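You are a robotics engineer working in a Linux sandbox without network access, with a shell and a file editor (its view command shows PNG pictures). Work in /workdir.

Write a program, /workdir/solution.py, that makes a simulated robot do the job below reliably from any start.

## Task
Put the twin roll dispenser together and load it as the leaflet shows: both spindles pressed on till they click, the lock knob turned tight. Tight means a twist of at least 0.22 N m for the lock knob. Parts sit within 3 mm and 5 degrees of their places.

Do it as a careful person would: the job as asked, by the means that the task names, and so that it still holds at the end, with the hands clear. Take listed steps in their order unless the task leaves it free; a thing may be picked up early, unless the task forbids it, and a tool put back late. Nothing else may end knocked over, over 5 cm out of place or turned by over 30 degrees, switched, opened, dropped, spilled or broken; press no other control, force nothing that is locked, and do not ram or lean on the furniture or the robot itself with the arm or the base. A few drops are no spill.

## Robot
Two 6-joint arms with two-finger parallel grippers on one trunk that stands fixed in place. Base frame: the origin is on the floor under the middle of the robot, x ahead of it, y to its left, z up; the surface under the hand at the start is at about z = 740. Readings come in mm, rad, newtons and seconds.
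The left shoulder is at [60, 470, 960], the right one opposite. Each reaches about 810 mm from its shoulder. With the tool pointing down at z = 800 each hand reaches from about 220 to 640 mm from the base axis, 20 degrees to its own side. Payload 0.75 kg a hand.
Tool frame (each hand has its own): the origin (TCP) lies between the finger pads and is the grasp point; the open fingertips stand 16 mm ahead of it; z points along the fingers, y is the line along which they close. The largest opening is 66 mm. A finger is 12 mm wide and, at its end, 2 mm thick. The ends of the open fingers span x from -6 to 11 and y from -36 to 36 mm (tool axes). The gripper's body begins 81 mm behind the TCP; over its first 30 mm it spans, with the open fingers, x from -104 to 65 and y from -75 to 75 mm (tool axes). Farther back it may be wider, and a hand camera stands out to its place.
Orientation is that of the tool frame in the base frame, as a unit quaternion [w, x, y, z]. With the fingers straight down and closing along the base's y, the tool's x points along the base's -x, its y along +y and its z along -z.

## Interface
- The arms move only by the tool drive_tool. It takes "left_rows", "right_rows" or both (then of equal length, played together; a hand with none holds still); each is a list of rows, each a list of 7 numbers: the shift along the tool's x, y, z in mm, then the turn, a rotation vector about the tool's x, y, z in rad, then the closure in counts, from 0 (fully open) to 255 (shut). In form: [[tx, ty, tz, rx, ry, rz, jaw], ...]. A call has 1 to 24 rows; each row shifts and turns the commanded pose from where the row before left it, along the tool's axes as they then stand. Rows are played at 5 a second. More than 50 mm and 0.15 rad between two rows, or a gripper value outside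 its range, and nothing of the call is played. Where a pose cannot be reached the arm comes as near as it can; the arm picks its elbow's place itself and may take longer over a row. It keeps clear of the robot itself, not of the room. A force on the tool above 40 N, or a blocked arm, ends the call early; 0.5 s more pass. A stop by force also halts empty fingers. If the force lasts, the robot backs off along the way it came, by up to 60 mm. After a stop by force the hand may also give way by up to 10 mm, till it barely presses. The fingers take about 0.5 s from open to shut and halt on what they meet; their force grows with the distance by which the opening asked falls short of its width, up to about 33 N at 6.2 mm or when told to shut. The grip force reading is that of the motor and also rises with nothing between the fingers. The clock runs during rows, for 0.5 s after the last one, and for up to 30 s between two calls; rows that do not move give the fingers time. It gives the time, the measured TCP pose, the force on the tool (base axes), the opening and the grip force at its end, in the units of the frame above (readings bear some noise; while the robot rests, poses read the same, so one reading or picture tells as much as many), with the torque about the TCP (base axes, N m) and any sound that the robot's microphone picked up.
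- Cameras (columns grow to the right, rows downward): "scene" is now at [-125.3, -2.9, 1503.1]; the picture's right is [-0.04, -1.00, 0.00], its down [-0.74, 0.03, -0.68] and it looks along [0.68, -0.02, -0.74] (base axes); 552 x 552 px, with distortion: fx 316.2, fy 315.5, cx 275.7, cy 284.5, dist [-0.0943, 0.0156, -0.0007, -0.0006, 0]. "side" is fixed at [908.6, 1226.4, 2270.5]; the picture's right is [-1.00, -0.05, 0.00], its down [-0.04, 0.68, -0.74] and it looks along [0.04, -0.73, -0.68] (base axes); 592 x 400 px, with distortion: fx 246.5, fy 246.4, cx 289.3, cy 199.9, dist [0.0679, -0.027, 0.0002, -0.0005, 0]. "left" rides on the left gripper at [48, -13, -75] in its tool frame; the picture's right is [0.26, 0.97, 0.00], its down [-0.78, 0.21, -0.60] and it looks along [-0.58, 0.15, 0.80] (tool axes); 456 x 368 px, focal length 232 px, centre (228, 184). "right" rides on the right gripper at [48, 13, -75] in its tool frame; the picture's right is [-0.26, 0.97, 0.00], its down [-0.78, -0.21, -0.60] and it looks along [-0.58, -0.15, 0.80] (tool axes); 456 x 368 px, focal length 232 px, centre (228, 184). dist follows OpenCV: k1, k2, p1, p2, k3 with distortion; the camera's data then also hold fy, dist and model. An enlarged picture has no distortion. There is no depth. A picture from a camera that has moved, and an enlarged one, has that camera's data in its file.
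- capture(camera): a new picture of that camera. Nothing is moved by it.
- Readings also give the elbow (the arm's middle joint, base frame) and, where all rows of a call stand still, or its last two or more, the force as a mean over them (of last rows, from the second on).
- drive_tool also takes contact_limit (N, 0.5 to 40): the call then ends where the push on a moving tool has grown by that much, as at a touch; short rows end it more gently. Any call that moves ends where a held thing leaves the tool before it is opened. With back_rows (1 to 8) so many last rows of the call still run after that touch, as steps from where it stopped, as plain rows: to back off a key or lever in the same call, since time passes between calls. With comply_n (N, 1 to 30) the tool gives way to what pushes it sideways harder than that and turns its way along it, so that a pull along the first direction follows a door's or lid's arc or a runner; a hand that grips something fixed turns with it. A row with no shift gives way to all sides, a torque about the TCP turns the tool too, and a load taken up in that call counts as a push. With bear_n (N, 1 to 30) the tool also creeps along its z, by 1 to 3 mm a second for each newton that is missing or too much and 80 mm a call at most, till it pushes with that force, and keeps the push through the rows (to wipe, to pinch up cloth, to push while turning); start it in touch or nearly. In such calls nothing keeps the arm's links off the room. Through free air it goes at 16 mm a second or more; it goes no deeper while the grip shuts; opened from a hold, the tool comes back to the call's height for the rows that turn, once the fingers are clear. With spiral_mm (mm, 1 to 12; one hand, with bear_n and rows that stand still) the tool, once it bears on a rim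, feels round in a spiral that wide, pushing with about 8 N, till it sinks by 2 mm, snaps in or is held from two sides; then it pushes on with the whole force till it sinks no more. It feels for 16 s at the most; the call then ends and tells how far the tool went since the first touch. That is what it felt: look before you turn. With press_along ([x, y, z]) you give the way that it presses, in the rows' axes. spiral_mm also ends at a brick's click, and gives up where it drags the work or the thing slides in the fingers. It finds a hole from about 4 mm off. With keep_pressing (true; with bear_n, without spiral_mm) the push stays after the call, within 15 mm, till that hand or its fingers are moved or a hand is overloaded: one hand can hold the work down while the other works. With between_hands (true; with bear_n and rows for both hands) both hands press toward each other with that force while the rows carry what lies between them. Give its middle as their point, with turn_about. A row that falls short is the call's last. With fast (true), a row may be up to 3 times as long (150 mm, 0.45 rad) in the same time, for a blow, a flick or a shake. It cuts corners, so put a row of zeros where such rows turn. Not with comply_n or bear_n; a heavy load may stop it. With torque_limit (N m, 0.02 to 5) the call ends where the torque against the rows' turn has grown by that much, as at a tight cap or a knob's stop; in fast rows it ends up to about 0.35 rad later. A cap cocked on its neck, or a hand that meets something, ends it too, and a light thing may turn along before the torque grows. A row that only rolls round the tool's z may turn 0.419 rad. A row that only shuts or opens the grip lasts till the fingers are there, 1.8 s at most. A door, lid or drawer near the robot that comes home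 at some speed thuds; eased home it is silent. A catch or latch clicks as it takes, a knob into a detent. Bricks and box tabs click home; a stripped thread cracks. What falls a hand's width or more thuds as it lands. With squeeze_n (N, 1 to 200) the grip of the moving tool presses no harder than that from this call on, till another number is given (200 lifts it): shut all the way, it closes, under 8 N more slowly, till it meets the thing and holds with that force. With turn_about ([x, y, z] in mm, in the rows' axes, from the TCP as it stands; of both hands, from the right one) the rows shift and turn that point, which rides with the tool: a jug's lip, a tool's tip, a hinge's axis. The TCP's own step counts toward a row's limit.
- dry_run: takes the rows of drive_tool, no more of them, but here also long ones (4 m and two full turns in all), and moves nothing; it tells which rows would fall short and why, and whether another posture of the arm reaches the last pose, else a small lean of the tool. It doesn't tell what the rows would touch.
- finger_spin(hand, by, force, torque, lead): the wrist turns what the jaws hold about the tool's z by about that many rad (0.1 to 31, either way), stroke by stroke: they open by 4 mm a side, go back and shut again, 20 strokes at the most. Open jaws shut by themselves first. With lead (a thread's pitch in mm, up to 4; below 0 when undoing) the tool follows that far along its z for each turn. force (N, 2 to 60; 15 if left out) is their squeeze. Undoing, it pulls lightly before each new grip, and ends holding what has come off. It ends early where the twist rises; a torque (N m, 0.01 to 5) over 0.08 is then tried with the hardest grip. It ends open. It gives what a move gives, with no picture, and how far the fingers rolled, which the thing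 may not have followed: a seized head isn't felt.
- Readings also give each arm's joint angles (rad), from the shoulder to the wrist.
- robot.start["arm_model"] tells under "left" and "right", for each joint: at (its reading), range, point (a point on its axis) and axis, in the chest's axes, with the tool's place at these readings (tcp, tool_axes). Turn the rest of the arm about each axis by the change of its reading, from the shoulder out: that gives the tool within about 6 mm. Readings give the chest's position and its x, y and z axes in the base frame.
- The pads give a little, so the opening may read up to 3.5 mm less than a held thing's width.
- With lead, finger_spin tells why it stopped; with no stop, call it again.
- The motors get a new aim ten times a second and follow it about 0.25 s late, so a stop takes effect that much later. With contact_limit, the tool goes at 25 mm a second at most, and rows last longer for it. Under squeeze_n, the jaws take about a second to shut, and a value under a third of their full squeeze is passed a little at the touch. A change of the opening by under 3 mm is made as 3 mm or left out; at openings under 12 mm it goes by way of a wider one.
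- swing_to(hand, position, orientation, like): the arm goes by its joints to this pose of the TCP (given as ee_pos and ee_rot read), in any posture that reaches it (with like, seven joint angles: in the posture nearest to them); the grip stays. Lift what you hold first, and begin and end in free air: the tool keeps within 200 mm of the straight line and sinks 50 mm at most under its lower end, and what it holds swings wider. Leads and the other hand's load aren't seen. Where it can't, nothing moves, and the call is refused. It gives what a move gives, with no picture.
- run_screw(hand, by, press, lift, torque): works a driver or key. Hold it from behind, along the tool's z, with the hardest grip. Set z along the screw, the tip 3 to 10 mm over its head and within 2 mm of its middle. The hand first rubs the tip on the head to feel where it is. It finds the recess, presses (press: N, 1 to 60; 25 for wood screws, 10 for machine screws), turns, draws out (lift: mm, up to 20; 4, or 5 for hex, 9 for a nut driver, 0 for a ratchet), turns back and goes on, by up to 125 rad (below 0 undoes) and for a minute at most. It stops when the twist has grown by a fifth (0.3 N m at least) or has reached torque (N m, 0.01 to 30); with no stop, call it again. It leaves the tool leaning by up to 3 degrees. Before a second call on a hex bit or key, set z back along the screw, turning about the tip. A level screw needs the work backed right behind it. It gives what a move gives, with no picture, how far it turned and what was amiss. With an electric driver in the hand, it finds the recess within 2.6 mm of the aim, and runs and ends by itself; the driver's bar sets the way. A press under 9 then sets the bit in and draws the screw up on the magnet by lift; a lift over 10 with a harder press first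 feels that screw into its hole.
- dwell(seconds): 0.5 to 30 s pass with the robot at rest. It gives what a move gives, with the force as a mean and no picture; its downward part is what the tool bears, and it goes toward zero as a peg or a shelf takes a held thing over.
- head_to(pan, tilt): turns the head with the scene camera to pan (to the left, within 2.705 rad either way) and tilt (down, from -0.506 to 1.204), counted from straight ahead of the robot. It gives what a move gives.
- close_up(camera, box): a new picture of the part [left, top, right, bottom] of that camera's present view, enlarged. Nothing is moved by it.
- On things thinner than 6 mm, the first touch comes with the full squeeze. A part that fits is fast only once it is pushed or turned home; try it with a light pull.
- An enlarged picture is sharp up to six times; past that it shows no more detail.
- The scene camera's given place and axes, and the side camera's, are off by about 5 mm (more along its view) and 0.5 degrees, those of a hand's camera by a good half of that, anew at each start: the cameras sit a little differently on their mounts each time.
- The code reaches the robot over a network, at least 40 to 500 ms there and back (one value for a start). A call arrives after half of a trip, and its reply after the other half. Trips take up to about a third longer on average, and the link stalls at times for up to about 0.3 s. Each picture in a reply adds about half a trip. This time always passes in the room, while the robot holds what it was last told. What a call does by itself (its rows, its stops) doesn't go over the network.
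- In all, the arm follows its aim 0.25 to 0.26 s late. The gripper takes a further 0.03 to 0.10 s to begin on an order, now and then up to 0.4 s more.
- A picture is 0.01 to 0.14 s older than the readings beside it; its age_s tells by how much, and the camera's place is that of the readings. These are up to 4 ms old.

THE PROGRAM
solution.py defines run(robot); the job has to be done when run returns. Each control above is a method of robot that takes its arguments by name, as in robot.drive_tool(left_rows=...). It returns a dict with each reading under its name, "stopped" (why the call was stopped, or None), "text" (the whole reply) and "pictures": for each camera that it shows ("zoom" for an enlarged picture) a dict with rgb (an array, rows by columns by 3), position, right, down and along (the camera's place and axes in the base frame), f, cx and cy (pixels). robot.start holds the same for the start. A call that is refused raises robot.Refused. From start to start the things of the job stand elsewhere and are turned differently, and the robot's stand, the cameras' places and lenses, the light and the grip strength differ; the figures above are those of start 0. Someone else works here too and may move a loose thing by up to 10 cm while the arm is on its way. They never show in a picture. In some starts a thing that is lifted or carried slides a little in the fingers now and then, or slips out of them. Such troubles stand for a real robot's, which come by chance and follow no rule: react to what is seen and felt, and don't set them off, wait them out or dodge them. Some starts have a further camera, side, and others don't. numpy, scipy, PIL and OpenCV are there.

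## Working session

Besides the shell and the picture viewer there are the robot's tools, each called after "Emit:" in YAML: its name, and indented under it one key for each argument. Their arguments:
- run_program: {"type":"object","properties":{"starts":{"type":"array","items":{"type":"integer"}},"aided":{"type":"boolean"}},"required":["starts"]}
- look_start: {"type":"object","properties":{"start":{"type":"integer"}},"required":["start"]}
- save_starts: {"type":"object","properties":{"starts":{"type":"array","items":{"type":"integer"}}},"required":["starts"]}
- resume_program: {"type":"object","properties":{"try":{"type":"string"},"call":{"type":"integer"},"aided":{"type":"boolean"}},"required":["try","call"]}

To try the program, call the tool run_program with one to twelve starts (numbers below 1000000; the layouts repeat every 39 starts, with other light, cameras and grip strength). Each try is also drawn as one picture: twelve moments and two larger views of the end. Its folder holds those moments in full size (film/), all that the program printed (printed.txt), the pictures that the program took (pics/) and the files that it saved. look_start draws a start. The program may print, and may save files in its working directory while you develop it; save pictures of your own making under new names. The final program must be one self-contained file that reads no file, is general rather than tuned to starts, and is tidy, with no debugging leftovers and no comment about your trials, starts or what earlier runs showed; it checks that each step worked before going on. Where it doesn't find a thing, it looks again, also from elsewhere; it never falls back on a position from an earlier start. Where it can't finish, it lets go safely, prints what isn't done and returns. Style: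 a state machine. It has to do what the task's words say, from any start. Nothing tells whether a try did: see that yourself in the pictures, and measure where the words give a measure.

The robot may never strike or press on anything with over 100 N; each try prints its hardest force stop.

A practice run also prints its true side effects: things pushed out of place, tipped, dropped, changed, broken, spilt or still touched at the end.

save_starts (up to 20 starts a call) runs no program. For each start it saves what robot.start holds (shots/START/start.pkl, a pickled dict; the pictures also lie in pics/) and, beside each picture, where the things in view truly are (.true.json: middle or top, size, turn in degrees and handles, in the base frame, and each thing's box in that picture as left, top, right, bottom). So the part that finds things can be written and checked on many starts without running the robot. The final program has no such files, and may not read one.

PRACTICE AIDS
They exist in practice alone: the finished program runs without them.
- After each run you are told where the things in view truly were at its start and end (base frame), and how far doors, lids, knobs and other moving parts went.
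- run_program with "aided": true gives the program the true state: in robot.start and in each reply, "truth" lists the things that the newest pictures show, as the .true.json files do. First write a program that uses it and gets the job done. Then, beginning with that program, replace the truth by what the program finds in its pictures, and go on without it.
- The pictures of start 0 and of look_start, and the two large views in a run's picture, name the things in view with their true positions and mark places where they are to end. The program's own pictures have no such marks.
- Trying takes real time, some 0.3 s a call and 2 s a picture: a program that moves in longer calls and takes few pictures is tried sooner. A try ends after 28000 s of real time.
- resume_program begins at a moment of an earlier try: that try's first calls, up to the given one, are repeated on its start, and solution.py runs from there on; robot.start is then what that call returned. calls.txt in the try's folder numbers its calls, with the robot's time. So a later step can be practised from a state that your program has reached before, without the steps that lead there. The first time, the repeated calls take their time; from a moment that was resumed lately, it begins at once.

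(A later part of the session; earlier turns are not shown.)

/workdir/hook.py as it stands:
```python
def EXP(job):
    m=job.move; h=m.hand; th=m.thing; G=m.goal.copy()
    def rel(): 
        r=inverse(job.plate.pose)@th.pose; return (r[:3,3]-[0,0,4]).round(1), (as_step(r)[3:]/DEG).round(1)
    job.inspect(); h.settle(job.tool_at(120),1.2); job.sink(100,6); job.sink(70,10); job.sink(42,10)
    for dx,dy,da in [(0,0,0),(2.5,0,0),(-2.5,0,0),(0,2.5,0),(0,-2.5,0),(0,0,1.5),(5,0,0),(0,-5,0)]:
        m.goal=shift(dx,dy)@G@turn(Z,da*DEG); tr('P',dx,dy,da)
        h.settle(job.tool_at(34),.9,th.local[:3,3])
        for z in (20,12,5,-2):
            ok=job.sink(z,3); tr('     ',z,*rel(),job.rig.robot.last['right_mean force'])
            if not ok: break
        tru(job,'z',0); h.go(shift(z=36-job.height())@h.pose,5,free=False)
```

```bash
cd /workdir; cat src/45_vision.py src/50_bench.py
```

```text
# ------------------------------------------------------------------- vision

# Colours as ln(red / green), ln(blue / green) and ln(brightness), each counted
# from that of the wood: the mean, then the spread.
COLOURS = (
    ("wood", (0, 0, -0.1), (0.05, 0.08, 0.4)),
    ("shade", (0.08, -0.12, -0.5), (0.08, 0.14, 0.4)),
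    (PLATE, (-0.18, 0.25, 0.4), (0.04, 0.06, 0.28)),
    (SPINDLE, (-0.21, 0.32, -0.2), (0.05, 0.07, 0.28)),
    (RING, (0.55, -0.4, 0.0), (0.15, 0.25, 0.45)),
    (ROLL, (-0.04, 0.29, 0.3), (0.06, 0.06, 0.35)),
    (SHUTTER, (0.03, -0.85, 0.0), (0.1, 0.2, 0.45)),
    (SHUTTER, (-0.04, -0.35, 0.35), (0.06, 0.15, 0.2)),
    (BLOCK, (0.15, -0.25, -0.2), (0.07, 0.12, 0.35)),
    (COVER, (-0.55, 0.6, 0.0), (0.18, 0.15, 0.4)),
    (KNOB, (-0.14, 0.27, -1.1), (0.08, 0.1, 0.35)),
)
SURE = 0.5
ON_BENCH = np.array([20, 20, 0, 0, 0, 0.3])
ANYHOW = np.array([5, 5, 8, 0.08, 0.08, 0.05])
IN_HAND = np.array([3, 0.5, 3, 0.01, 0.08, 0.01])


def tones(rgb):
    level = np.log(rgb.astype(np.float32) + 4)
    return np.dstack([np.minimum(level[..., 0] - level[..., 1], 0.9),
                      np.maximum(level[..., 2] - level[..., 1], -1.3),
                      np.log(rgb.mean(2, dtype=np.float32) + 4)])


def sort_colours(view, wood_tones):
    """Give a view the chance of each colour at each pixel. wood_tones keeps each camera's wood."""
    rgb = cv2.GaussianBlur(view.rgb, (0, 0), 0.8)
    tone, wood = tones(rgb), looks_wooden(rgb)
    if wood.mean() > 0.15 or view.camera not in wood_tones:
        wood_tones[view.camera] = np.percentile(tone[wood], (50, 70), axis=0)[(0, 0, 1), (0, 1, 2)] - (0, 0, 0.05)
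    tone -= wood_tones[view.camera]
    chances = {}
    for key, mean, spread in COLOURS:
        distance = np.square((tone - np.float32(mean)) / np.float32(spread)).sum(2)
        chances[key] = chances.get(key, 0) + (1 + distance / 6) ** -5
    total = sum(chances.values()) + 1e-3
    view.colours = {key: value / total for key, value in chances.items()}
    view.colours[PLATE] += 0.8 * view.colours[SPINDLE]
    view.colours[SPINDLE] += 0.45 * view.colours[KNOB]
    return view


def sample(view, image, points):
    """An image's values where a grid of points shows."""
    pixels = view.project(points).astype(np.float32)
    return cv2.remap(image, pixels[..., 0], pixels[..., 1], cv2.INTER_LINEAR, borderMode=cv2.BORDER_REPLICATE)


def first_hit(view, bodies, points):
    """How far in front of each point its line of sight meets a body; -inf if it meets none."""
    rays = unit(points - view.eye)
    entry = np.full(len(points), np.inf)
    for pose, solid in bodies:
        entry = np.minimum(entry, solid.entry((view.eye - pose[:3, 3]) @ pose[:3, :3], rays @ pose[:3, :3]))
    return length(points - view.eye) - entry


def silhouette(view, bodies):
    mask = np.zeros(view.size[::-1], np.uint8)
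    for pose, solid in bodies:
        pixels = np.clip(view.project(carry(pose, solid.points)), -1e4, 1e4)
        cv2.fillConvexPoly(mask, cv2.convexHull(pixels.round().astype(np.int32)), 1)
    return mask


def outline(view, thing, hiding=(), spacing=2.0):
    """Points on a thing's visible edges, the way out of it across the line of sight, and which are of holes."""
    loops = []
    for pose, solid in thing.bodies:
        corners = carry(pose, solid.points)
        rays = unit(corners - view.eye)
        ahead = unit(rays.mean(0))
        across = unit(np.cross(ahead, [0.3, 0.5, 0.8]))
        flat = rays @ np.c_[across, np.cross(ahead, across)] / np.maximum(rays @ ahead, 0.02)[:, None]
        loops.append((corners[cv2.convexHull(np.float32(flat * 500), returnPoints=False)[:, 0]], False))
    for hole in thing.shape.holes:
        mouth = carry(thing.pose, hole)
        if unit(np.cross(mouth[1] - mouth[0], mouth[2] - mouth[1])) @ unit(view.eye - mouth[0]) > 0.3:
            loops.append((mouth, True))
    parts = [(*along_loop(loop, spacing), hole) for loop, hole in loops]
    points, directions = (np.vstack([part[i] for part in parts]) for i in (0, 1))
    holes = np.concatenate([np.full(len(part[0]), part[2]) for part in parts])
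    outward = unit(np.cross(directions, points - view.eye))
    own = first_hit(view, thing.bodies, points + outward * ~holes[:, None])
    keep = np.where(holes, own < 1, np.isinf(own)) & (view.local(points)[:, 2] > 20)
    keep &= view.shows(view.project(points), 3)
    hiding = [*hiding, *((thing.pose @ pose, solid) for pose, solid in thing.companions)]
    for step in (-1.5, 1.5):
        keep[keep] = first_hit(view, hiding, points[keep] + step * outward[keep]) < 1
    return points[keep], outward[keep], holes[keep]


def find_edges(view, shape, points, outward, holes, reach):
    """How far out the true edge lies from each outline point, and how clear it is (0 to 1)."""
    pixel = np.median(view.local(points)[:, 2]) / view.f
    step = max(pixel / 2, reach / 20)
    rim = int(np.ceil(max(2 * pixel, reach / 4, 0.8) / step))
    count = int(np.ceil(reach / step)) + rim
    offsets = np.arange(-count, count + 1) * step
    lines = points[:, None] + offsets[:, None] * outward[:, None]
    aside = unit(np.cross(outward, points - view.eye))[:, None] * max(pixel, 0.6)
    image = view.rgb.astype(np.float32)
    colour = sum(sample(view, image, lines + side * aside) for side in (-1, 0, 1)) / 3
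    colour = gaussian_filter1d(colour, 1.2, axis=1)
    own = gaussian_filter1d(sample(view, view.colours[shape], lines), rim / 3, axis=1)
    here, inside, outside = slice(rim, -rim), slice(0, -2 * rim), slice(2 * rim, None)
    slope = length(np.gradient(colour, axis=1))[:, here]
    level = colour.mean(2) + 20
    contrast = length(colour[:, inside] - colour[:, outside]) / (level[:, inside] + level[:, outside])
    fitting = np.where(holes[:, None], np.clip(3 * np.log(level[:, inside] / level[:, outside]), 0, 1),
                       (0.2 + own[:, inside]) * (1.2 - own[:, outside]) / 1.44)
    peaks = (slope >= np.roll(slope, 1, 1)) & (slope >= np.roll(slope, -1, 1))
    merit = (peaks * np.sqrt(slope) * fitting * np.exp(-(offsets[here] / reach) ** 2))[:, 1:-1]
    row, best = np.arange(len(points)), merit.argmax(1) + 1
    fine = np.clip(peak_offset(*(slope[row, best + k] for k in (-1, 0, 1))), -0.5, 0.5)
    clear = np.minimum(contrast[row, best] / 0.15, 1) * np.minimum(2 * fitting[row, best], 1) * peaks[row, best]
    return offsets[here][best] + fine * step, clear, np.full(len(points), np.hypot(0.25, 0.4 * pixel))


def fit(thing, views, hiding, spread, frame=None, reaches=(8, 4, 2, 1.5)):
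    """Move a thing until its outline lies on the edges in the views.

    spread tells how far it may be shifted and turned in the axes of frame (by
    default the base axes at its middle). Gives the share of the visible outline
    that lies on an edge, and that outline's length.
    """
    frame = shift(*thing.middle) if frame is None else frame
    moved, before = np.zeros(6), thing.pose
    for reach in reaches:
        rows, found = [], []
        for view in views:
            points, outward, holes = outline(view, thing, hiding)
            if len(points) >= 5:
                found.append(find_edges(view, thing.shape, points, outward, holes, reach))
                normals = outward @ frame[:3, :3]
                rows.append(np.c_[normals, np.cross(carry(inverse(frame), points), normals)] * spread)
        if not rows:
            return 0.0, 0.0
        rows, (misses, clear, noise) = np.vstack(rows), np.hstack(found)
        step = np.zeros(6)
        for scale in (2, 1, 0.5, 0.25, 0.25):
            left = (misses - rows @ step) / np.maximum(scale * reach, 1.5 * noise)
            weight = 0.15 * clear / (noise * (1 + left ** 2)) ** 2
            step = np.linalg.solve(rows.T * weight @ rows + np.eye(6), rows.T * weight @ misses - moved)
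        moved += step
        thing.pose = frame @ nudge(step * spread) @ inverse(frame) @ thing.pose
    if not thing.shape.period:
        thing.pose = thing.pose @ turn(Z, -heading(inverse(before) @ thing.pose))
    on_edge = abs(misses - rows @ step) < 2.2 * noise
    return float((np.minimum(2 * clear, 1) * on_edge).mean()), 2.0 * len(misses)


def likeness(views, thing, hiding):
    """How well colours and dark holes bear out a thing's outline: 1 at best, 0 for no sign of it."""
    marks = []
    for view in views:
        points, outward, holes = outline(view, thing, hiding)
        if len(points):
            pairs = points[:, None] + outward[:, None] * np.array([[-1.7], [2.2]])
            own = sample(view, view.colours[thing.shape], pairs)
            level = np.log(sample(view, view.rgb, pairs).mean(2) + 10)
            marks += [(own[:, 0] - own[:, 1])[~holes], np.clip(4 * (level[:, 0] - level[:, 1]), 0, 1)[holes]]
    return float(np.concatenate(marks).mean()) if marks else 0.0


def guesses(view, shape, companions, seed):
    """For each way of resting, the thing near a seed point that the colours suit best."""
    size = shape.high - shape.low
    margin = np.clip(size[:2].max() / 14, 3, 10)
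    steps = np.arange(-size[:2].max() / 3 - 8, size[:2].max() / 3 + 8, margin * 0.8)
    shifts = np.stack(np.meshgrid(steps, steps, [0]), -1).reshape(-1, 3)
    colour = cv2.GaussianBlur(view.colours[shape], (0, 0), 0.3 * margin * view.f / length(seed - view.eye))
    for rest in shape.rests:
        period = shape.period if abs(rest[2, 2]) > 0.5 else 2 * np.pi
        middle = carry(rest, shape.middle[None])[0]
        place = hit_level(view.eye, seed - view.eye, TABLE + min(middle[2], 10 if shape is PLATE else 60))
        ranked = []
        for yaw in np.arange(0, period + 1e-3, 2.4 * margin / size.max()):
            thing = Thing(shape, shift(*place[:2], TABLE) @ turn(Z, yaw) @ rest, companions)
            points, outward, holes = outline(view, thing, spacing=size.max() / 16)
            if (~holes).sum() > 8:
                inside, outside = (sample(view, colour, (points + side * margin * outward)[~holes] + shifts[:, None])
                                   for side in (-0.7, 0.7))
                scores = (inside - outside).mean(1)
                thing.pose = shift(*shifts[scores.argmax()]) @ thing.pose
                ranked.append((scores.max(), thing))
        if ranked:
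            yield max(ranked, key=lambda entry: entry[0])[1]


def half_turn(thing):
    pivot = shift(*thing.middle)
    return Thing(thing.shape, pivot @ turn(Z, np.pi) @ inverse(pivot) @ thing.pose, thing.companions)


def two_ways(thing):
    """Whether a thing differs from itself turned by half on the bench."""
    return thing.shape.period > np.pi or lies(thing.pose)


def judge(thing, views, hiding, spread=ON_BENCH, **options):
    """Fit a thing to the views; gives how sure it is to be there (0 to 1), or None if too little of it shows."""
    support, seen = fit(thing, views, hiding, spread, **options)
    if seen < 0.5 * length(thing.shape.high - thing.shape.low):
        return None
    return (support + likeness(views, thing, hiding)) / 2


def find(view, shape, known, hiding, region, companions=()):
    """Look in a region (a mask) of a view for one more thing of a shape; gives it or None."""
    taken = silhouette(view, hiding + bodies_of(thing for thing in known if thing.shape is not PLATE))
    mask = np.uint8((view.colours[shape] > 0.5) & region & (cv2.dilate(taken, np.ones((5, 5))) == 0))
    hiding = hiding + bodies_of(known)
    radius = length(shape.high - shape.low) / 2
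    best, best_score = None, SURE
    for _ in range(8):
        depth = cv2.distanceTransform(np.pad(mask, 1), cv2.DIST_L2, 3)[1:-1, 1:-1]
        if depth.max() < 2.5 or best_score > 0.7:
            break
        peak = np.array(np.unravel_index(depth.argmax(), depth.shape)[::-1])
        span = radius * view.f / view.local(hit_level(view.eye, view.rays(peak), TABLE))[2]
        core = np.argwhere(depth > 0.45 * depth.max())[:, ::-1]
        seed = core[length(core - peak) <= span].mean(0)
        for spot in (seed, peak):
            cv2.circle(mask, tuple(int(value) for value in spot), int(0.7 * span) + 3, 0, -1)
        for guess in guesses(view, shape, companions, hit_level(view.eye, view.rays(seed), TABLE)):
            for thing in [guess, half_turn(guess)] if two_ways(guess) else [guess]:
                score = judge(thing, [view], hiding, reaches=(radius / 10 + 3, 5, 3, 2)) or 0
                score *= min(1, len(outline(view, thing, hiding)[0]) / (1.2 * radius))
                if score > best_score and not any(overlap(thing, other) for other in known):
                    best, best_score = thing, score
    return best


def overlap(one, other):
    """Whether two things on the bench would stand in each other."""
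    if {one.shape, other.shape} == {SHUTTER, BLOCK}:
        return False
    hulls = [cv2.convexHull(np.float32(thing.points[:, :2])) for thing in (one, other)]
    return cv2.intersectConvexConvex(*hulls)[0] > 0.25 * min(map(cv2.contourArea, hulls))


# -------------------------------------------------------------------- bench

IN_BLOCK = [(inverse(SHUTTER.rests[0]), BLOCK.solids[0])]
IN_SLOT = np.array([6, 0.7, 0, 0.02, 0.003, 0.01])
PARTS = (COVER, ROLL, ROLL, SHUTTER, PLATE, SPINDLE, SPINDLE, RING, RING, KNOB)
CELL = 3.0


def disc(radius):
    return cv2.getStructuringElement(cv2.MORPH_ELLIPSE, (2 * int(radius) + 1,) * 2)


class Relief:
    """Heights over the bench, widened by a margin."""

    SHAPE = tuple(int(size / CELL) for size in BenchMap.SHAPE)

    def __init__(self, ground, bodies, margin):
        heights = ground
        for pose, solid in bodies:
            points = carry(pose, solid.points)
            layer = np.zeros_like(heights)
            hull = cv2.convexHull(np.int32(16 * self.cells(points)[:, ::-1]))
            heights = np.maximum(heights, cv2.fillConvexPoly(layer, hull, float(points[:, 2].max()), shift=4))
        self.heights, self.margin = cv2.dilate(heights, disc(margin / CELL)), margin

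    @staticmethod
    def cells(points):
        return (points[..., :2] - BenchMap.ORIGIN) / CELL

    @classmethod
    def places(cls):
        return np.moveaxis(np.indices(cls.SHAPE), 0, -1) * CELL + BenchMap.ORIGIN

    @classmethod
    def lookup(cls, grid, points):
        cells = np.clip(np.rint(cls.cells(points)).astype(int), 0, np.subtract(cls.SHAPE, 1))
        return grid[cells[..., 0], cells[..., 1]]

    def depth(self, poses, points):
        """For each pose, how deep the deepest of the points that it carries lies under the relief."""
        depths = [np.zeros(0)]
        for first in range(0, len(poses), 200):
            carried = carry(poses[first:first + 200], points)
            depths.append((self.lookup(self.heights, carried) - carried[..., 2]).max(-1))
        return np.concatenate(depths)


# The robot's own platform, and the same with the gap that the robot keeps to it.
PLATFORM = np.float32(840 * (Relief.places()[..., 0] < 176))
KEEP_OUT = Relief(np.float32(850 * (Relief.places()[..., 0] < 190)), [], 0)


class Bench:
    """What stands where: the parts, the block, and the heights of all else."""

    def __init__(self):
        self.things = []
        self.ground = np.full(Relief.SHAPE, TABLE, np.float32)
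        self.top = np.zeros(Relief.SHAPE, bool)
        self.bare = np.zeros(Relief.SHAPE, bool)

    def all(self, shape):
        return [thing for thing in self.things if thing.shape is shape]

    def one(self, shape):
        return next(iter(self.all(shape)), None)

    def loose(self, shape):
        return [thing for thing in self.all(shape) if not isinstance(thing.carrier, Thing)]

    def others(self, thing):
        """Everything but a thing and what rides on it."""
        return [other for other in self.things if thing not in (other, other.carrier)]

    def with_riders(self, thing):
        return bodies_of(other for other in self.things if thing in (other, other.carrier))

    def put_down(self, thing):
        """Take a thing off its carrier and let it rest on the bench below."""
        thing.put_on(None)
        rest = thing.shape.rests[0]
        thing.pose = shift(*thing.pose[:2, 3], TABLE) @ turn(Z, heading(thing.pose @ inverse(rest))) @ rest

    def relief(self, margin, without=None):
        standing = [thing for thing in (self.others(without) if without else self.things)
                    if not isinstance(thing.carrier, Hand)]
        return Relief(np.maximum(self.ground, PLATFORM), bodies_of(standing), margin)

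    def missing(self):
        shapes = list(PARTS)
        for thing in self.things:
            if thing.shape in shapes:
                shapes.remove(thing.shape)
        return shapes

    def outline_top(self, view):
        """Find the bench's near and side edges in the map."""
        places = np.dstack([Relief.places(), np.full(Relief.SHAPE, TABLE)])
        wood, x, y = sample(view, view.colours["wood"], places) > 0.3, places[..., 0], places[..., 1]
        near = x[wood[:, abs(y[0]) < 450].mean(1) > 0.45].min()
        across = y[:, wood[abs(x[:, 0] - near - 200) < 200].mean(0) > 0.35]
        self.top = (x >= near + 6) & (y >= across.min() + 6) & (y <= across.max() - 6)

    def region(self, view):
        """Pixels of a view in which parts may show."""
        rays = view.rays(np.moveaxis(np.indices(view.size[::-1]), 0, -1)[..., ::-1])
        spots = hit_level(view.eye, rays, TABLE + 15)
        return Relief.lookup(self.top, spots) & (rays[..., 2] < -0.3) & (spots[..., 0] < 830)

    def map_the_rest(self, view, hiding):
        """Note where bare wood shows in the map, and how high anything unknown may be."""
        wood = sum(view.colours[key] for key in ("wood", "shade", BLOCK)) > 0.4
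        known = cv2.dilate(silhouette(view, hiding + bodies_of(self.things)), disc(6)) > 0
        strange = cv2.morphologyEx(np.uint8(~wood & ~known & view.rgb.any(2)), cv2.MORPH_OPEN, disc(7))
        maybe = cv2.morphologyEx(np.uint8(strange | known), cv2.MORPH_CLOSE, disc(12))
        places = np.dstack([Relief.places(), np.full(Relief.SHAPE, TABLE)])
        standing = (sample(view, strange, places) > 0) & self.top
        self.bare = ~standing & self.top & (self.bare | (sample(view, np.uint8(known), places) == 0))
        for thing in self.things:
            if not isinstance(thing.carrier, Hand):
                self.bare |= Relief(np.zeros_like(self.ground), thing.bodies, 9).heights > 0
        hidden = (sample(view, np.uint8(known), places) > 0) & (self.ground > TABLE) & ~self.bare
        ground = np.full(Relief.SHAPE, TABLE, np.float32)
        for height in range(20, 320, 20):
            ground[standing] = TABLE + height
            standing &= sample(view, maybe, places + [0, 0, height]) > 0
        self.ground = np.where(hidden, self.ground, ground)

    def hiding(self, thing, arms):
        return arms + bodies_of(other for other in self.things if other is not thing)

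    def track(self, thing, views, arms):
        """Refit a standing thing; gives how sure it is to be there, or None if it is hidden."""
        before = thing.pose
        if thing.shape is SHUTTER:
            block = self.one(BLOCK)
            fit(block, views, self.hiding(block, arms), ON_BENCH / 4, reaches=(5, 3, 2))
            middle = block.pose @ SHUTTER.rests[0]
            thing.pose = middle @ shift((inverse(middle) @ before)[0, 3])
            score = judge(thing, views, self.hiding(thing, arms), IN_SLOT, frame=thing.pose)
        else:
            score = judge(thing, views, self.hiding(thing, arms))
        if score is None or score < SURE:
            thing.pose = before
        return score

    def update(self, view, hiding):
        """Bring all that is known up to date with a map of the bench."""
        for thing in [thing for thing in self.things if not thing.carrier and thing.shape is not BLOCK]:
            score = self.track(thing, [view], hiding)
            if score is not None and score < SURE:
                if thing.shape is PLATE:
                    self.find_plate_again(view, hiding)
                else:
                    self.things.remove(thing)
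        self.search(view, hiding)
        self.map_the_rest(view, hiding)

    def find_plate_again(self, view, hiding):
        """Find the plate with all that is on it after it was shifted."""
        plate = self.one(PLATE)
        riders = [thing for thing in self.things if thing.carrier is plate]
        mark = next((rider for rider in riders if rider.shape is COVER), plate)
        companions = [(inverse(mark.pose) @ pose, solid) for pose, solid in bodies_of(riders) if mark is plate]
        found = find(view, mark.shape, self.others(plate), hiding, self.region(view), companions)
        if not found:
            raise Trouble("the back plate does not show")
        if riders and abs(wrap(heading(found.pose) - heading(mark.pose))) > np.pi / 2:
            found = half_turn(found)
        plate.pose = found.pose @ inverse(mark.pose) @ plate.pose

    def search(self, view, hiding):
        """Look in a view for the parts that are missing."""
        region = self.region(view)
        for shape in self.missing():
            thing = find(view, shape, self.things, hiding, region, IN_BLOCK if shape is SHUTTER else ())
            if thing and shape is SHUTTER:
                self.things = self.others(self.one(BLOCK)) if self.one(BLOCK) else self.things
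                self.things.append(Thing(BLOCK, thing.pose @ IN_BLOCK[0][0]))
                thing.companions = []
            if thing:
                self.things.append(thing)
```

```bash
cd /workdir; cat src/60_plan.py; cat dev.py; cat simplan.py sp.sh
```

```text
# ----------------------------------------------------------------- planning

@dataclass
class Handling:
    """How a kind of part is held.

    One of the spots (in the part's frame) is brought to one of the contacts (in the
    tool frame) with the fingers leaning by one of the pitches (degrees). They come
    and go with the opening, and hold the width with the squeeze (N).
    """
    spots: list
    contacts: list
    pitches: range
    width: float
    opening: float
    squeeze: float = 200.0


HANDLING = {
    PLATE: Handling([(0, 0, 131)], [(4, 0, 7)], range(-30, 46, 15), 8, 36),
    SPINDLE: Handling([(0, 0, z) for z in (20, 70, 84)], [(4, 0, 4)], range(-45, 56, 10), 36, 62),
    RING: Handling([(0, 0, 8)], [(4, 0, 9.5)], range(-30, 41, 10), 56, 66),
    ROLL: Handling([(0, 0, 90)], [(4, -36, 5), (4, 36, 5)], range(-30, 31, 15), 30, 46, 8),
    SHUTTER: Handling([(x, 0, 80) for x in (-28, 28)], [(4, 0, 8)], range(-40, 41, 10), 4, 12),
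    COVER: Handling([(0, 0, 123)], [(4, 0, 10)], range(-30, 41, 10), 42, 60),
    KNOB: Handling([(0, 0, 15)], [(0, 0, 7)], range(-40, 41, 20), 33, 46),
}
PICK_HOVER = 50.0
FARTHEST = 690.0
PARKED = np.array([-0.78, -0.39, 1.9, 0.0, 1.63, 0.0])


@dataclass(eq=False)
class Seat:
    """A part's place in the plate's frame.

    A hand serves it up to reach from its shoulder. The part starts to go in
    at mouth above it, and may be let go from drop above it.
    """
    shape: Shape
    pose: np.ndarray
    reach: float
    mouth: float
    drop: float = 0.0
    part: Thing = None

    def goals(self):
        """The poses in the plate's frame in which a part fills this seat."""
        period = self.shape.period if self.shape in (SHUTTER, COVER) else 15 * DEG
        return self.pose @ turn(Z, np.arange(0, 2 * np.pi - 0.01, period))


def leaflet():
    """The seats in the order in which they are filled."""
    pegs = (-PEG_X, PEG_X)
    return [*(Seat(SPINDLE, shift(x, 0, FLOOR), 690, 16) for x in pegs),
            *(Seat(RING, shift(x, 0, FLOOR), 670, 104, 30) for x in pegs),
            *(Seat(ROLL, shift(x, 0, FLOOR + 10), 595, 94, 26) for x in pegs),
            Seat(SHUTTER, shift(*SLOT), 570, 13.6),
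            Seat(COVER, shift(z=FLOOR), 640, POST_TOP - FLOOR),
            Seat(KNOB, shift(z=FLOOR + 131), 570, 8)]


@dataclass(eq=False)
class Move:
    """A hand takes a thing by a grip (the tool's pose in the thing's frame) to a goal.

    With a seat the goal is in the plate's frame; without one it is a spot on the bench.
    The hand lets go from rise above the goal.
    """
    cost: float
    hand: Hand
    thing: Thing
    grip: np.ndarray
    goal: np.ndarray
    rise: float
    seat: Seat = None

    @property
    def hover(self):
        return self.seat.mouth + 7 if self.seat else 12.0


@functools.cache
def hand_points(width):
    return skin(gripper_bodies(width), 11)


def distance_from(side, poses):
    return length(poses[..., :2, 3] - shoulder(side)[:2])


def grips_for(thing):
    """Tool poses in a thing's frame by which it can be taken as it stands."""
    way, pose = HANDLING[thing.shape], thing.pose
    if lies(pose):
        skews = np.add.outer((0, 180), (-28, -14, 0, 14, 28)).reshape(-1, 1) * DEG
        facings = turn(Z, np.arctan2(pose[1, 2], pose[0, 2]) + skews) @ turn(X, np.array([-15, 0, 15]) * DEG)
    else:
        facings = turn(Z, heading(pose) + np.arange(0, 360, {SHUTTER: 180, KNOB: 60}.get(thing.shape, 15)) * DEG)
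    attitudes = (facings.reshape(-1, 1, 4, 4) @ pointing(0, np.array(way.pitches) * DEG)).reshape(-1, 4, 4)
    tools = np.concatenate([shift(*spot) @ attitudes @ shift(*-np.array(contact))
                            for spot in carry(pose, np.array(way.spots)) for contact in way.contacts])
    tips = carry(tools, np.array([[x, side * (way.opening / 2 + 2), 16] for x in (-2, 10) for side in (-1, 1)]))
    back = np.maximum(TABLE + 1.5 - tips[..., 2].min(1), 0) / -tools[:, 2, 2]
    grips = (inverse(pose) @ tools @ shift(z=-back))[way.contacts[0][2] + back < 13.5]
    if thing.shape is SPINDLE:
        points = carry(grips, hand_points(way.opening))
        beside = (points[..., 2] > -3) & (points[..., 2] < SPINDLE.high[2] + 3)
        grips = grips[~(beside & (length(points[..., :2]) < SPINDLE.high[0] + 2.5)).any(1)]
    return grips


def grip_costs(shape, grips, seated):
    """What speaks against some grips, for a part that goes to its seat or that is only put down."""
    if shape is SPINDLE:
        skew, off_middle = abs(grips[:, 2, 1]), abs(grips[:, 2, 3] - 70)
        return np.where(seated & ((skew > 0.12) | (off_middle > 25)), np.inf, 6 * skew + off_middle / 30)
    if shape in (ROLL, KNOB):
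        return np.where(lean(grips) > 174 * DEG, 0, np.inf if seated else 1)
    return 0.5 * grips[:, 0, 1] ** 2 * (shape is COVER)


def platform_depth(hand, tools, points):
    """How deep the robot takes its gripper to be in its platform; it goes by its own readings."""
    return KEEP_OUT.depth(tool_pose(hand.side, hand.rig.calibration.joints(hand.side, tools)), points)


def route(hand, start, end, points, reliefs):
    """Tool poses from start to end that keep the points clear of all that stands about, or None.

    The tool rises straight up, crosses by the joints and comes straight down.
    """
    calibration = hand.rig.calibration
    first, last = calibration.joints(hand.side, np.array([start, end]))
    if np.isnan([first, last]).any():
        return None
    rows = int((abs(last - first) / (0.06, 0.1, 0.1, 0.12, 0.12, 0.12)).max()) + 3
    share = np.linspace(0, 1, 3 * rows + 1)
    apart = abs(share - share[:, None]) * 3 * rows
    for relief, tuck in itertools.product(reliefs, (0, 0.3, 0.6)):
        bulge = np.outer(np.sin(np.pi * share), (0, -tuck, tuck, 0, 0, 0))
        poses = calibration.tool(hand.side, first + np.outer(share, last - first) + bulge)
        need = np.maximum(relief.depth(poses, points) + 1.3 * relief.margin,
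                          platform_depth(hand, poses, hand_points(hand.OPENING)) + 8).clip(0)
        lift = (need - 14 * np.maximum(apart - 1, 0)).max(1)
        lift = np.minimum(np.maximum.accumulate(lift), np.maximum.accumulate(lift[::-1])[::-1])
        up, down = (np.linspace(0, height, int(height / 16) + 2) for height in lift[[0, -1]])
        path = np.concatenate([shift(z=up) @ start, (shift(z=lift) @ poses)[::3], shift(z=down[::-1]) @ end])
        if within_limits(calibration.joints(hand.side, path), 0.08).all():
            return path
    return None


class Planner:
    """Finds moves for one thing among all the others."""

    def __init__(self, rig, bench, thing):
        self.rig, self.bench, self.thing = rig, bench, thing
        self.tight, self.near, self.wide = (bench.relief(margin, without=thing) for margin in (3, 9, 21))
        self.points = hand_points(HANDLING[thing.shape].opening)
        if thing.carrier:
            self.grips, self.picking = inverse(thing.local)[None], {thing.carrier: np.zeros(1)}
        else:
            grips = grips_for(thing)
            picking = {hand: self.effort(hand, thing.pose @ grips, 0, PICK_HOVER)[0] for hand in rig.hands.values()}
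            usable = np.isfinite(list(picking.values())).any(0)
            self.grips = grips[usable]
            self.picking = {hand: cost[usable] for hand, cost in picking.items() if np.isfinite(cost).any()}

    def strain(self, hand, tools, hover):
        joints = self.rig.calibration.joints
        return (strain(joints(hand.side, tools)) + strain(joints(hand.side, shift(z=hover) @ tools))
                + 0.6 * (np.pi - lean(tools)) ** 2)

    def effort(self, hand, tools, cost, hover, drop=0.0):
        """Some costs plus what it takes to reach tool poses, and how far above each the hand has to stop."""
        cost = cost + np.zeros(tools.shape[:-2])
        cost[np.isfinite(cost)] += self.strain(hand, tools[np.isfinite(cost)], hover)
        tried = np.isfinite(cost) & (cost <= np.sort(cost, axis=None)[:1200][-1])
        rise, crowded = np.full(cost.shape, np.inf), np.zeros(cost.shape)
        rise[tried] = np.maximum(self.tight.depth(tools[tried], self.points) + 1, 0)
        clear = rise <= drop
        clear[clear] = platform_depth(hand, tools[clear], self.points) < 0
        crowded[clear] = self.near.depth(tools[clear], self.points) > rise[clear]
        return np.where(clear, cost + rise / 25 + crowded, np.inf), rise

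    def moves(self, goals, goal_costs, seat=None):
        """The best few moves of each hand to one of the goals."""
        frame = self.bench.one(PLATE).pose if seat else UPRIGHT
        hover, drop = (seat.mouth + 10, seat.drop) if seat else (PICK_HOVER, 0)
        for hand, picking in self.picking.items() if len(goals) else ():
            cost = goal_costs[:, None] + picking + grip_costs(self.thing.shape, self.grips, bool(seat))
            if self.thing.shape is ROLL:
                # A roll swings round to leaning fingers, so its goal has to be in reach of upright ones too.
                cost[np.ix_(distance_from(hand.side, frame @ goals) > 560, lean(self.grips) < 174 * DEG)] = np.inf
            cost, rise = self.effort(hand, frame @ goals[:, None] @ self.grips, cost, hover, drop)
            for i in np.argsort(cost.min(1))[:12]:
                for j in np.argsort(cost[i])[:2]:
                    if np.isfinite(cost[i, j]):
                        yield Move(cost[i, j], hand, self.thing, self.grips[j], goals[i], rise[i, j], seat)

    def to_seats(self, seats):
        return [move for seat in seats for move in self.moves(seat.goals(), np.zeros(len(seat.goals())), seat)]

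    def free_spots(self, yaws, room):
        """Poses in which the thing would rest on bare wood with some room around it."""
        rest = self.thing.shape.rests[0]
        x, y = np.mgrid[240:640:15, -660:661:15].reshape(2, -1, 1)
        spots = (shift(x, y, TABLE) @ turn(Z, yaws)).reshape(-1, 4, 4)
        free = cv2.erode(np.uint8(self.bench.bare), disc(6 / CELL)) > 0
        free &= self.bench.relief(room, without=self.thing).heights <= TABLE
        rim = cv2.convexHull(np.float32(carry(rest, self.thing.shape.points)[:, :2]))[:, 0]
        rim = along_loop(np.pad(rim, ((0, 0), (0, 1))), 20)[0]
        for scale in (0, 0.33, 0.67, 1):
            centred = rim.mean(0) + scale * (rim - rim.mean(0))
            spots = spots[Relief.lookup(free, carry(spots, centred)).all(1)]
        return spots @ rest

    def to_stopover(self, seats):
        """Moves that put the thing down where a hand can take it on to one of the seats."""
        shape = self.thing.shape
        if shape is SHUTTER or not self.picking:
            return []
        grips = grips_for(Thing(shape, shift(z=TABLE) @ shape.rests[0]))
        goals = self.bench.one(PLATE).pose @ np.concatenate([seat.goals() for seat in seats])
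        fitting = {hand: self.effort(hand, goals[:, None] @ grips, grip_costs(shape, grips, True),
                                     seats[0].mouth + 10, seats[0].drop)[0].min(0) for hand in self.rig.hands.values()}
        fitting = {hand: cost for hand, cost in fitting.items() if np.isfinite(cost).any()}
        spots = self.free_spots(np.arange(0, 360, 30) * DEG, 15)
        for hands in (self.picking, fitting):
            spots = spots[sum((distance_from(hand.side, spots) < FARTHEST for hand in hands), np.zeros(len(spots))) > 0]
        spots = np.random.default_rng(0).permutation(spots)[:400]
        onward = np.full(len(spots), np.inf)
        for hand, cost in fitting.items():
            tools = spots[:, None] @ grips[np.isfinite(cost)]
            onward = np.minimum(onward, (cost[np.isfinite(cost)] + self.strain(hand, tools, PICK_HOVER)).min(1))
        return list(self.moves(spots, onward + self.crowding(spots, 36) + 3))

    def aside(self, parts):
        """Moves that put the thing down well away from some parts."""
        if self.thing.shape is SHUTTER:
            return []
        spots = np.random.default_rng(0).permutation(self.free_spots(np.arange(0, 360, 30) * DEG, 21))[:400]
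        nearest = np.min([length(spots[:, :3, 3] - thing.middle) for thing in (*parts, self.bench.one(PLATE))], 0)
        return list(self.moves(spots, np.maximum(400 - nearest, 0) / 50 + self.crowding(spots, 45)))

    def crowding(self, spots, room):
        return self.bench.relief(room, without=self.thing).depth(spots, self.thing.shape.points[::3]) > 5

    def to_better_reach(self, seats, limit):
        """Moves that bring the plate to where its remoteness is under a limit."""
        plate = self.thing
        spots = self.free_spots(heading(plate.pose) + np.arange(-180, 180, 12) * DEG, 15)
        costs = remoteness(self.bench, seats, spots)
        spots, costs = spots[costs < limit], costs[costs < limit]
        costs += 2 * abs(wrap(heading(spots) - heading(plate.pose))) + length(spots[:, :3, 3] - plate.pose[:3, 3]) / 400
        costs += 1.5 * self.crowding(spots, 30) + 1.5 * self.crowding(spots, 60)
        best = np.argsort(costs)[:600:2]
        return list(self.moves(spots[best], costs[best]))

    def carrying(self, move, start):
        """The route by which a move carries its thing from a tool pose to above its goal, or None."""
        frame = self.bench.one(PLATE).pose if move.seat else UPRIGHT
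        points = carry(inverse(self.thing.pose @ move.grip), skin(self.bench.with_riders(self.thing), 16))
        return route(move.hand, start, shift(z=move.hover) @ frame @ move.goal @ move.grip,
                     np.vstack([self.points, points]), (self.wide, self.near))

    def works(self, move):
        """Whether the hand gets to the thing, and with it to the goal."""
        pick = self.thing.pose @ move.grip
        parked = self.rig.calibration.tool(move.hand.side, PARKED)
        return self.carrying(move, pick) is not None and (self.thing.carrier or route(
            move.hand, parked, shift(z=PICK_HOVER) @ pick, self.points, (self.wide, self.near)) is not None)


def remoteness(bench, seats, plate_poses):
    """How hard it would be to fill some seats with the plate at these poses.

    The plate can be moved again between the loading and the closing, so the closing
    counts no more than such a move while the loading is still to be done.
    """
    loading = closing = 0
    for seat in seats:
        costs = []
        for side in SIDES:
            far = np.mean([distance_from(side, part.pose) > FARTHEST for part in bench.loose(seat.shape)] or [0])
            beyond = distance_from(side, plate_poses @ seat.pose) - seat.reach
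            costs.append((np.maximum(beyond + 60, 0) / 45) ** 2 + 20 * (beyond > 0)
                         + far * {SHUTTER: 100, ROLL: 40, KNOB: 20, COVER: 10}.get(seat.shape, 4))
        if seat.shape in (SHUTTER, COVER, KNOB):
            closing = closing + np.minimum(*costs)
        else:
            loading = loading + np.minimum(*costs)
    return closing if seats[0].shape in (SHUTTER, COVER, KNOB) else loading + np.minimum(closing, 12 + closing / 40)


def first_that_works(options, sequel, tries=8):
    """The cheapest of some (move, planner) pairs that works and after which the sequel finds a way on."""
    for move, planner in sorted(options, key=lambda option: option[0].cost):
        if not planner.works(move):
            continue
        if move.seat:
            return move
        thing = move.thing
        before, thing.carrier, thing.local = (thing.carrier, thing.local), None, move.goal
        goes_on = sequel(thing)
        thing.carrier, thing.local = before
        tries -= 1
        if goes_on or not tries:
            return move if goes_on else None
    return None


def part_move(rig, bench, seats, parts, stopovers=True):
    """The best move for one of some parts toward one of some seats, or None."""
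    planners = [Planner(rig, bench, part) for part in parts]
    options = [(move, planner) for planner in planners for move in planner.to_seats(seats)]
    move = first_that_works(options, None)
    if stopovers and (not move or move.cost > 4.5):
        options += [(move, planner) for planner in planners for move in planner.to_stopover(seats)]
        move = first_that_works(options, lambda part: part_move(rig, bench, seats, [part], False))
    return move


def next_move(rig, bench, empty):
    """The next move toward filling the empty seats in their order, or None."""
    shape, plate = empty[0].shape, bench.one(PLATE)
    parts = bench.loose(shape)

    def seats_for(kind):
        return [seat for seat in empty if seat.shape is kind]

    def fitting(_=None):
        return part_move(rig, bench, seats_for(shape), parts)

    def shifting_plate(limit):
        planner = Planner(rig, bench, plate)
        return first_that_works([(move, planner) for move in planner.to_better_reach(empty, limit)], fitting)

    def clearing():
        others = [thing for thing in bench.things if thing.shape is not shape and seats_for(thing.shape)]
        for thing in sorted(others, key=lambda thing: min(length(thing.middle - part.middle) for part in parts))[:3]:
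            planner = Planner(rig, bench, thing) if not thing.carrier else None
            options = [(move, planner) for move in planner.aside(parts)] if planner else []
            if move := first_that_works(options, fitting, 2):
                return move
        return None

    if held := [part for part in parts if part.carrier]:
        return part_move(rig, bench, seats_for(shape), held)
    worthwhile = min(remoteness(bench, empty, plate.pose) - 8, 12 if shape in (SPINDLE, RING) else np.inf)
    if shape is KNOB:
        return fitting() or clearing()
    return worthwhile > 0 and shifting_plate(worthwhile) or fitting() or clearing() or shifting_plate(np.inf)
# ---- dev only
import pickle as _pk, time as _tm, os as _os, sys as _sys, traceback as _tb, io as _io
np.set_printoptions(precision=2,suppress=True,linewidth=200)
_T=[]; sys_print=print
def print(*a): pass
def tr(*a):
    s=' '.join(('%.2f'%x if isinstance(x,(float,np.floating)) else str(x)) for x in a); _T.append(s); open('trace.txt','a').write(s+'\n')
class Logged:
    def __init__(s,robot):
        s.r=robot; s.start=robot.start; s.Refused=robot.Refused; s.n=0; s.t=robot.start.get('time',0); s.last=robot.start; s.truth=None
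    def __getattr__(s,k):
        f=getattr(s.r,k)
        def g(**a):
            r=f(**a); s.n+=1; s.t=r.get('time',s.t); s.truth=r.get('truth',s.truth)
            if 'time' in r:
                s.last=r; h=a.get('hand') or ('left' if 'left_rows' in a else 'right')
                ex=[l for l in r['text'].split('\n') if not l.startswith(('time','left','right','chest','head')) or 'turned' in l or 'rolled' in l]
                open('calls.log','a').write('%d %.1f %s %s %s p%s F%s w%s g%s %s %s\n'%(s.n,s.t,k,h,{x:y for x,y in a.items() if x not in('left_rows','right_rows','position','orientation','like','hand')},r[h+'_ee_pos'],r[h+'_ft_force'],r[h+'_grip_width'],r[h+'_finger_force'],r['stopped'] or '',ex or ''))
                if ex or r['stopped']: tr('   !',s.n,r['stopped'] or '',' | '.join(ex)[:300])
            return r
        return g
def _consts():
    d={k:v for k,v in globals().items() if isinstance(v,(type,Shape,Solid)) and getattr(v,'__module__',__name__)==__name__}
    return d
def _save(job,R,state):
    ids={id(v):k for k,v in _consts().items()}; ids[id(R)]='robot'
    class P(_pk.Pickler):
        def persistent_id(s,o): return ids.get(id(o))
    import zlib
    b=_io.BytesIO(); P(b).dump((job,R.n,state)); open('snap_%d_%s.pkl'%(R.n,state),'wb').write(zlib.compress(b.getvalue(),1))
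def _load(path,R):
    import zlib
    class U(_pk.Unpickler):
        def persistent_load(s,k): return R if k=='robot' else globals()[k]
    return U(_io.BytesIO(zlib.decompress(open(path,'rb').read()))).load()
exec(open('/workdir/viz.py').read())
_state=['']
_look=Job.look
def _l(s,*a,**k):
    v=_look(s,*a,**k); R=s.rig.robot
    for x in v:
        cv2.imwrite('v_%d_%s.jpg'%(R.n,x.camera),overlay(x,s.bench.things,s.arms(),2)[...,::-1],[1,88])
        _pk.dump(dict(camera=x.camera,png=cv2.imencode('.png',x.rgb)[1],pose=x.pose,f=x.f,centre=x.centre,tones=dict(s.wood_tones),truth=R.truth,state=_state[0],
            hands={k:(h.q,h.width,h.pose) for k,h in s.rig.hands.items()},things=[(t.shape.name,t.pose,getattr(t.carrier,'side',t.carrier is not None),t is (s.move and s.move.thing)) for t in s.bench.things]),open('look_%03d.pkl'%R.n,'wb'))
    return v
Job.look=_l
_judge=judge; _quiet=[0]
def judge(thing,views,hiding,*a,**k):
    b=thing.pose; m=thing.middle; r=_judge(thing,views,hiding,*a,**k)
    if 'reaches' not in k and (views[0].size[0]<1000 or length(thing.middle-m)>2 or (r or 0)<.6):
        tr('   fit',thing.shape.name,[v.camera[0] for v in views],r if r is None else round(r,2),thing.middle-m,as_step(thing.pose@inverse(b))[3:]/DEG)
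    return r
_bm=Bench.map_the_rest
def _m(s,view,hiding):
    _bm(s,view,hiding)
    H=s.relief(3).heights-TABLE
    cv2.imwrite('map.jpg',np.vstack([cv2.resize(overlay(view,s.things,hiding,1),None,fx=.6,fy=.6,interpolation=cv2.INTER_AREA)[::-1,::-1,::-1],cv2.resize(np.uint8(np.dstack([s.top*100,s.bare*100,np.clip(H*.8+(H>0)*50,0,255)])),(1020,480),interpolation=cv2.INTER_NEAREST)[::-1,::-1]]))
Bench.map_the_rest=_m
def st(job,tag):
    m=job.move; h=m.hand; r=inverse(job.goal())@m.thing.pose; L=job.rig.robot.last
    tr('   ',tag,'rel',r[:3,3].round(1),(as_step(r)[3:]/DEG).round(1),'F',L.get(h.side+'_mean force',L[h.side+'_ft_force']),'w',h.width)
def near(job,thing):
    T=[t for t in job.rig.robot.truth or [] if KIND.get(t['name']) is thing.shape]
    return min(T,key=lambda t:length(np.array(t['centre'])-thing.middle)) if T else None
def tru(job,tag,save=True):
    m=job.move; V=job.look('scene',around(np.vstack([m.thing.points,job.plate.points]),8)); t=near(job,m.thing); p=near(job,job.plate)
    if save: cv2.imwrite('e_%s.jpg'%tag,overlay(V[0],job.bench.things,job.arms(),2)[...,::-1])
    if t and p: tr('    true',tag,(np.array(t['centre'])-p['centre'])-(carry(job.goal(),m.thing.shape.middle[None])[0]-job.plate.middle),'tilt',t['tilt'],'yaw',t['yaw'],'plate',p['centre'],p['yaw'],p['tilt'])
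_sink=Job.sink
def _s(s,h,*a,**k):
    r=_sink(s,h,*a,**k); st(s,'sink %.0f %s'%(h,r)); return r
Job.sink=_s
def run(robot):
    R=Logged(robot); t0=_tm.time()
    if R.t>0:
        w=open('/workdir/resume.txt').read().split(); job,R.n,name=_load(w[0],R); state=getattr(job,w[1] if len(w)>1 else name)
    else: job=Job(R); state=job.calibrate
    if _os.path.exists('/workdir/hook.py'): exec(open('/workdir/hook.py').read(),globals())
    if globals().get("EXP"): EXP(job); state=None
    try:
        while state:
            _save(job,R,state.__name__); m=job.move; name=_state[0]=state.__name__
            if globals().get('STOP') and STOP(job,name): break
            tr('%d %.0fs %s'%(R.n,R.t,name),*([m.thing.shape.name,m.hand.side,'seat' if m.seat else 'spot %s'%m.goal[:2,3],'cost %.1f pitch %d->%d rise %d'%(m.cost,180-lean(m.thing.pose@m.grip)/DEG,180-lean(job.goal()@m.grip)/DEG,m.rise)] if name=='approach' else []))
            try: state=state()
            except Trouble as e: tr('TROUBLE',e); state=job.after(e)
            if name in('grip','align','slot_in','press','tighten') and job.move: st(job,name) if name!='grip' else tr('    w',job.move.hand.width)
    except Exception: tr(_tb.format_exc()[-900:])
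    tr('end %d calls %.0fs sim %.0fs real'%(R.n,R.t,_tm.time()-t0),'seated',sum(bool(s.part) for s in job.seats))
    sys_print('\n'.join([l for l in _T[:-1] if l.startswith(('TROUBLE','Trace'))][-4:]+_T[-1:]))
import build,sys,time,tools; exec(build.src)
exec(open('viz.py').read())
np.set_printoptions(precision=2,suppress=True,linewidth=200)
class FakeRobot:
    Refused=Exception
    def __init__(s,k): s.start=tools.load(k)
def setup(k):
    J=Job(FakeRobot(k)); tr=tools.truth(k); B=J.bench; B.things=from_truth(tr)
    P=Relief.places(); near=min(t.points[:,0].min() for t in B.things)-15
    B.top=(P[...,0]>near)&(abs(P[...,1])<720)
    for t in tr:
        if 'leaflet' in t['name']:
            s=t['size']; B.ground=Relief(B.ground,[(shift(*t['centre'][:2],TABLE)@turn(Z,t['yaw']*DEG),box((-s[0]/2,s[0]/2),(-s[1]/2,s[1]/2),(0,t['foot_top_z'][1]-TABLE)))],3).heights
    B.bare=B.top&(B.ground<=TABLE)
    for h in J.rig.hands.values(): h.q=PARKED.copy()
    return J
def play(k):
    J=setup(k); out=[]; t0=time.time()
    for n in range(20):
        try:
            if not J.empty: break
            J.choose()
        except Trouble as e: out.append('FAIL '+str(e)); break
        m=J.move; t=m.thing; tool=J.goal()@m.grip
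        ab={PLATE:'P',SPINDLE:'s',RING:'r',ROLL:'R',SHUTTER:'Sh',COVER:'C',KNOB:'k'}[t.shape]
        d='%s%s'%(ab,'<' if m.hand.side=='left' else '>')+('%.0f'%m.cost if m.cost>2.5 else '')
        if m.rise>18: d+='^'
        if not m.seat: d='['+d+' %d,%d'%tuple(m.goal[:2,3])+(' %d°'%(wrap(heading(m.goal)-heading(t.pose))/DEG) if t.shape is PLATE else '')+']'
        out.append(d); t.put_on(J.plate if m.seat else None); t.pose=J.goal()
        if m.seat: m.seat.part=t
    print(k,'%.0fs'%(time.time()-t0),' '.join(out),flush=True)
if __name__=='__main__':
    for k in (map(int,sys.argv[1:]) if len(sys.argv)>1 else range(39)): play(k)
export OMP_NUM_THREADS=1 OPENBLAS_NUM_THREADS=1; cd /workdir
(python3 simplan.py $(seq 0 19) > tmp/p1.txt 2>&1 &  python3 simplan.py $(seq 20 38) > tmp/p2.txt 2>&1; wait); cut -c1-230 tmp/p1.txt tmp/p2.txt
```

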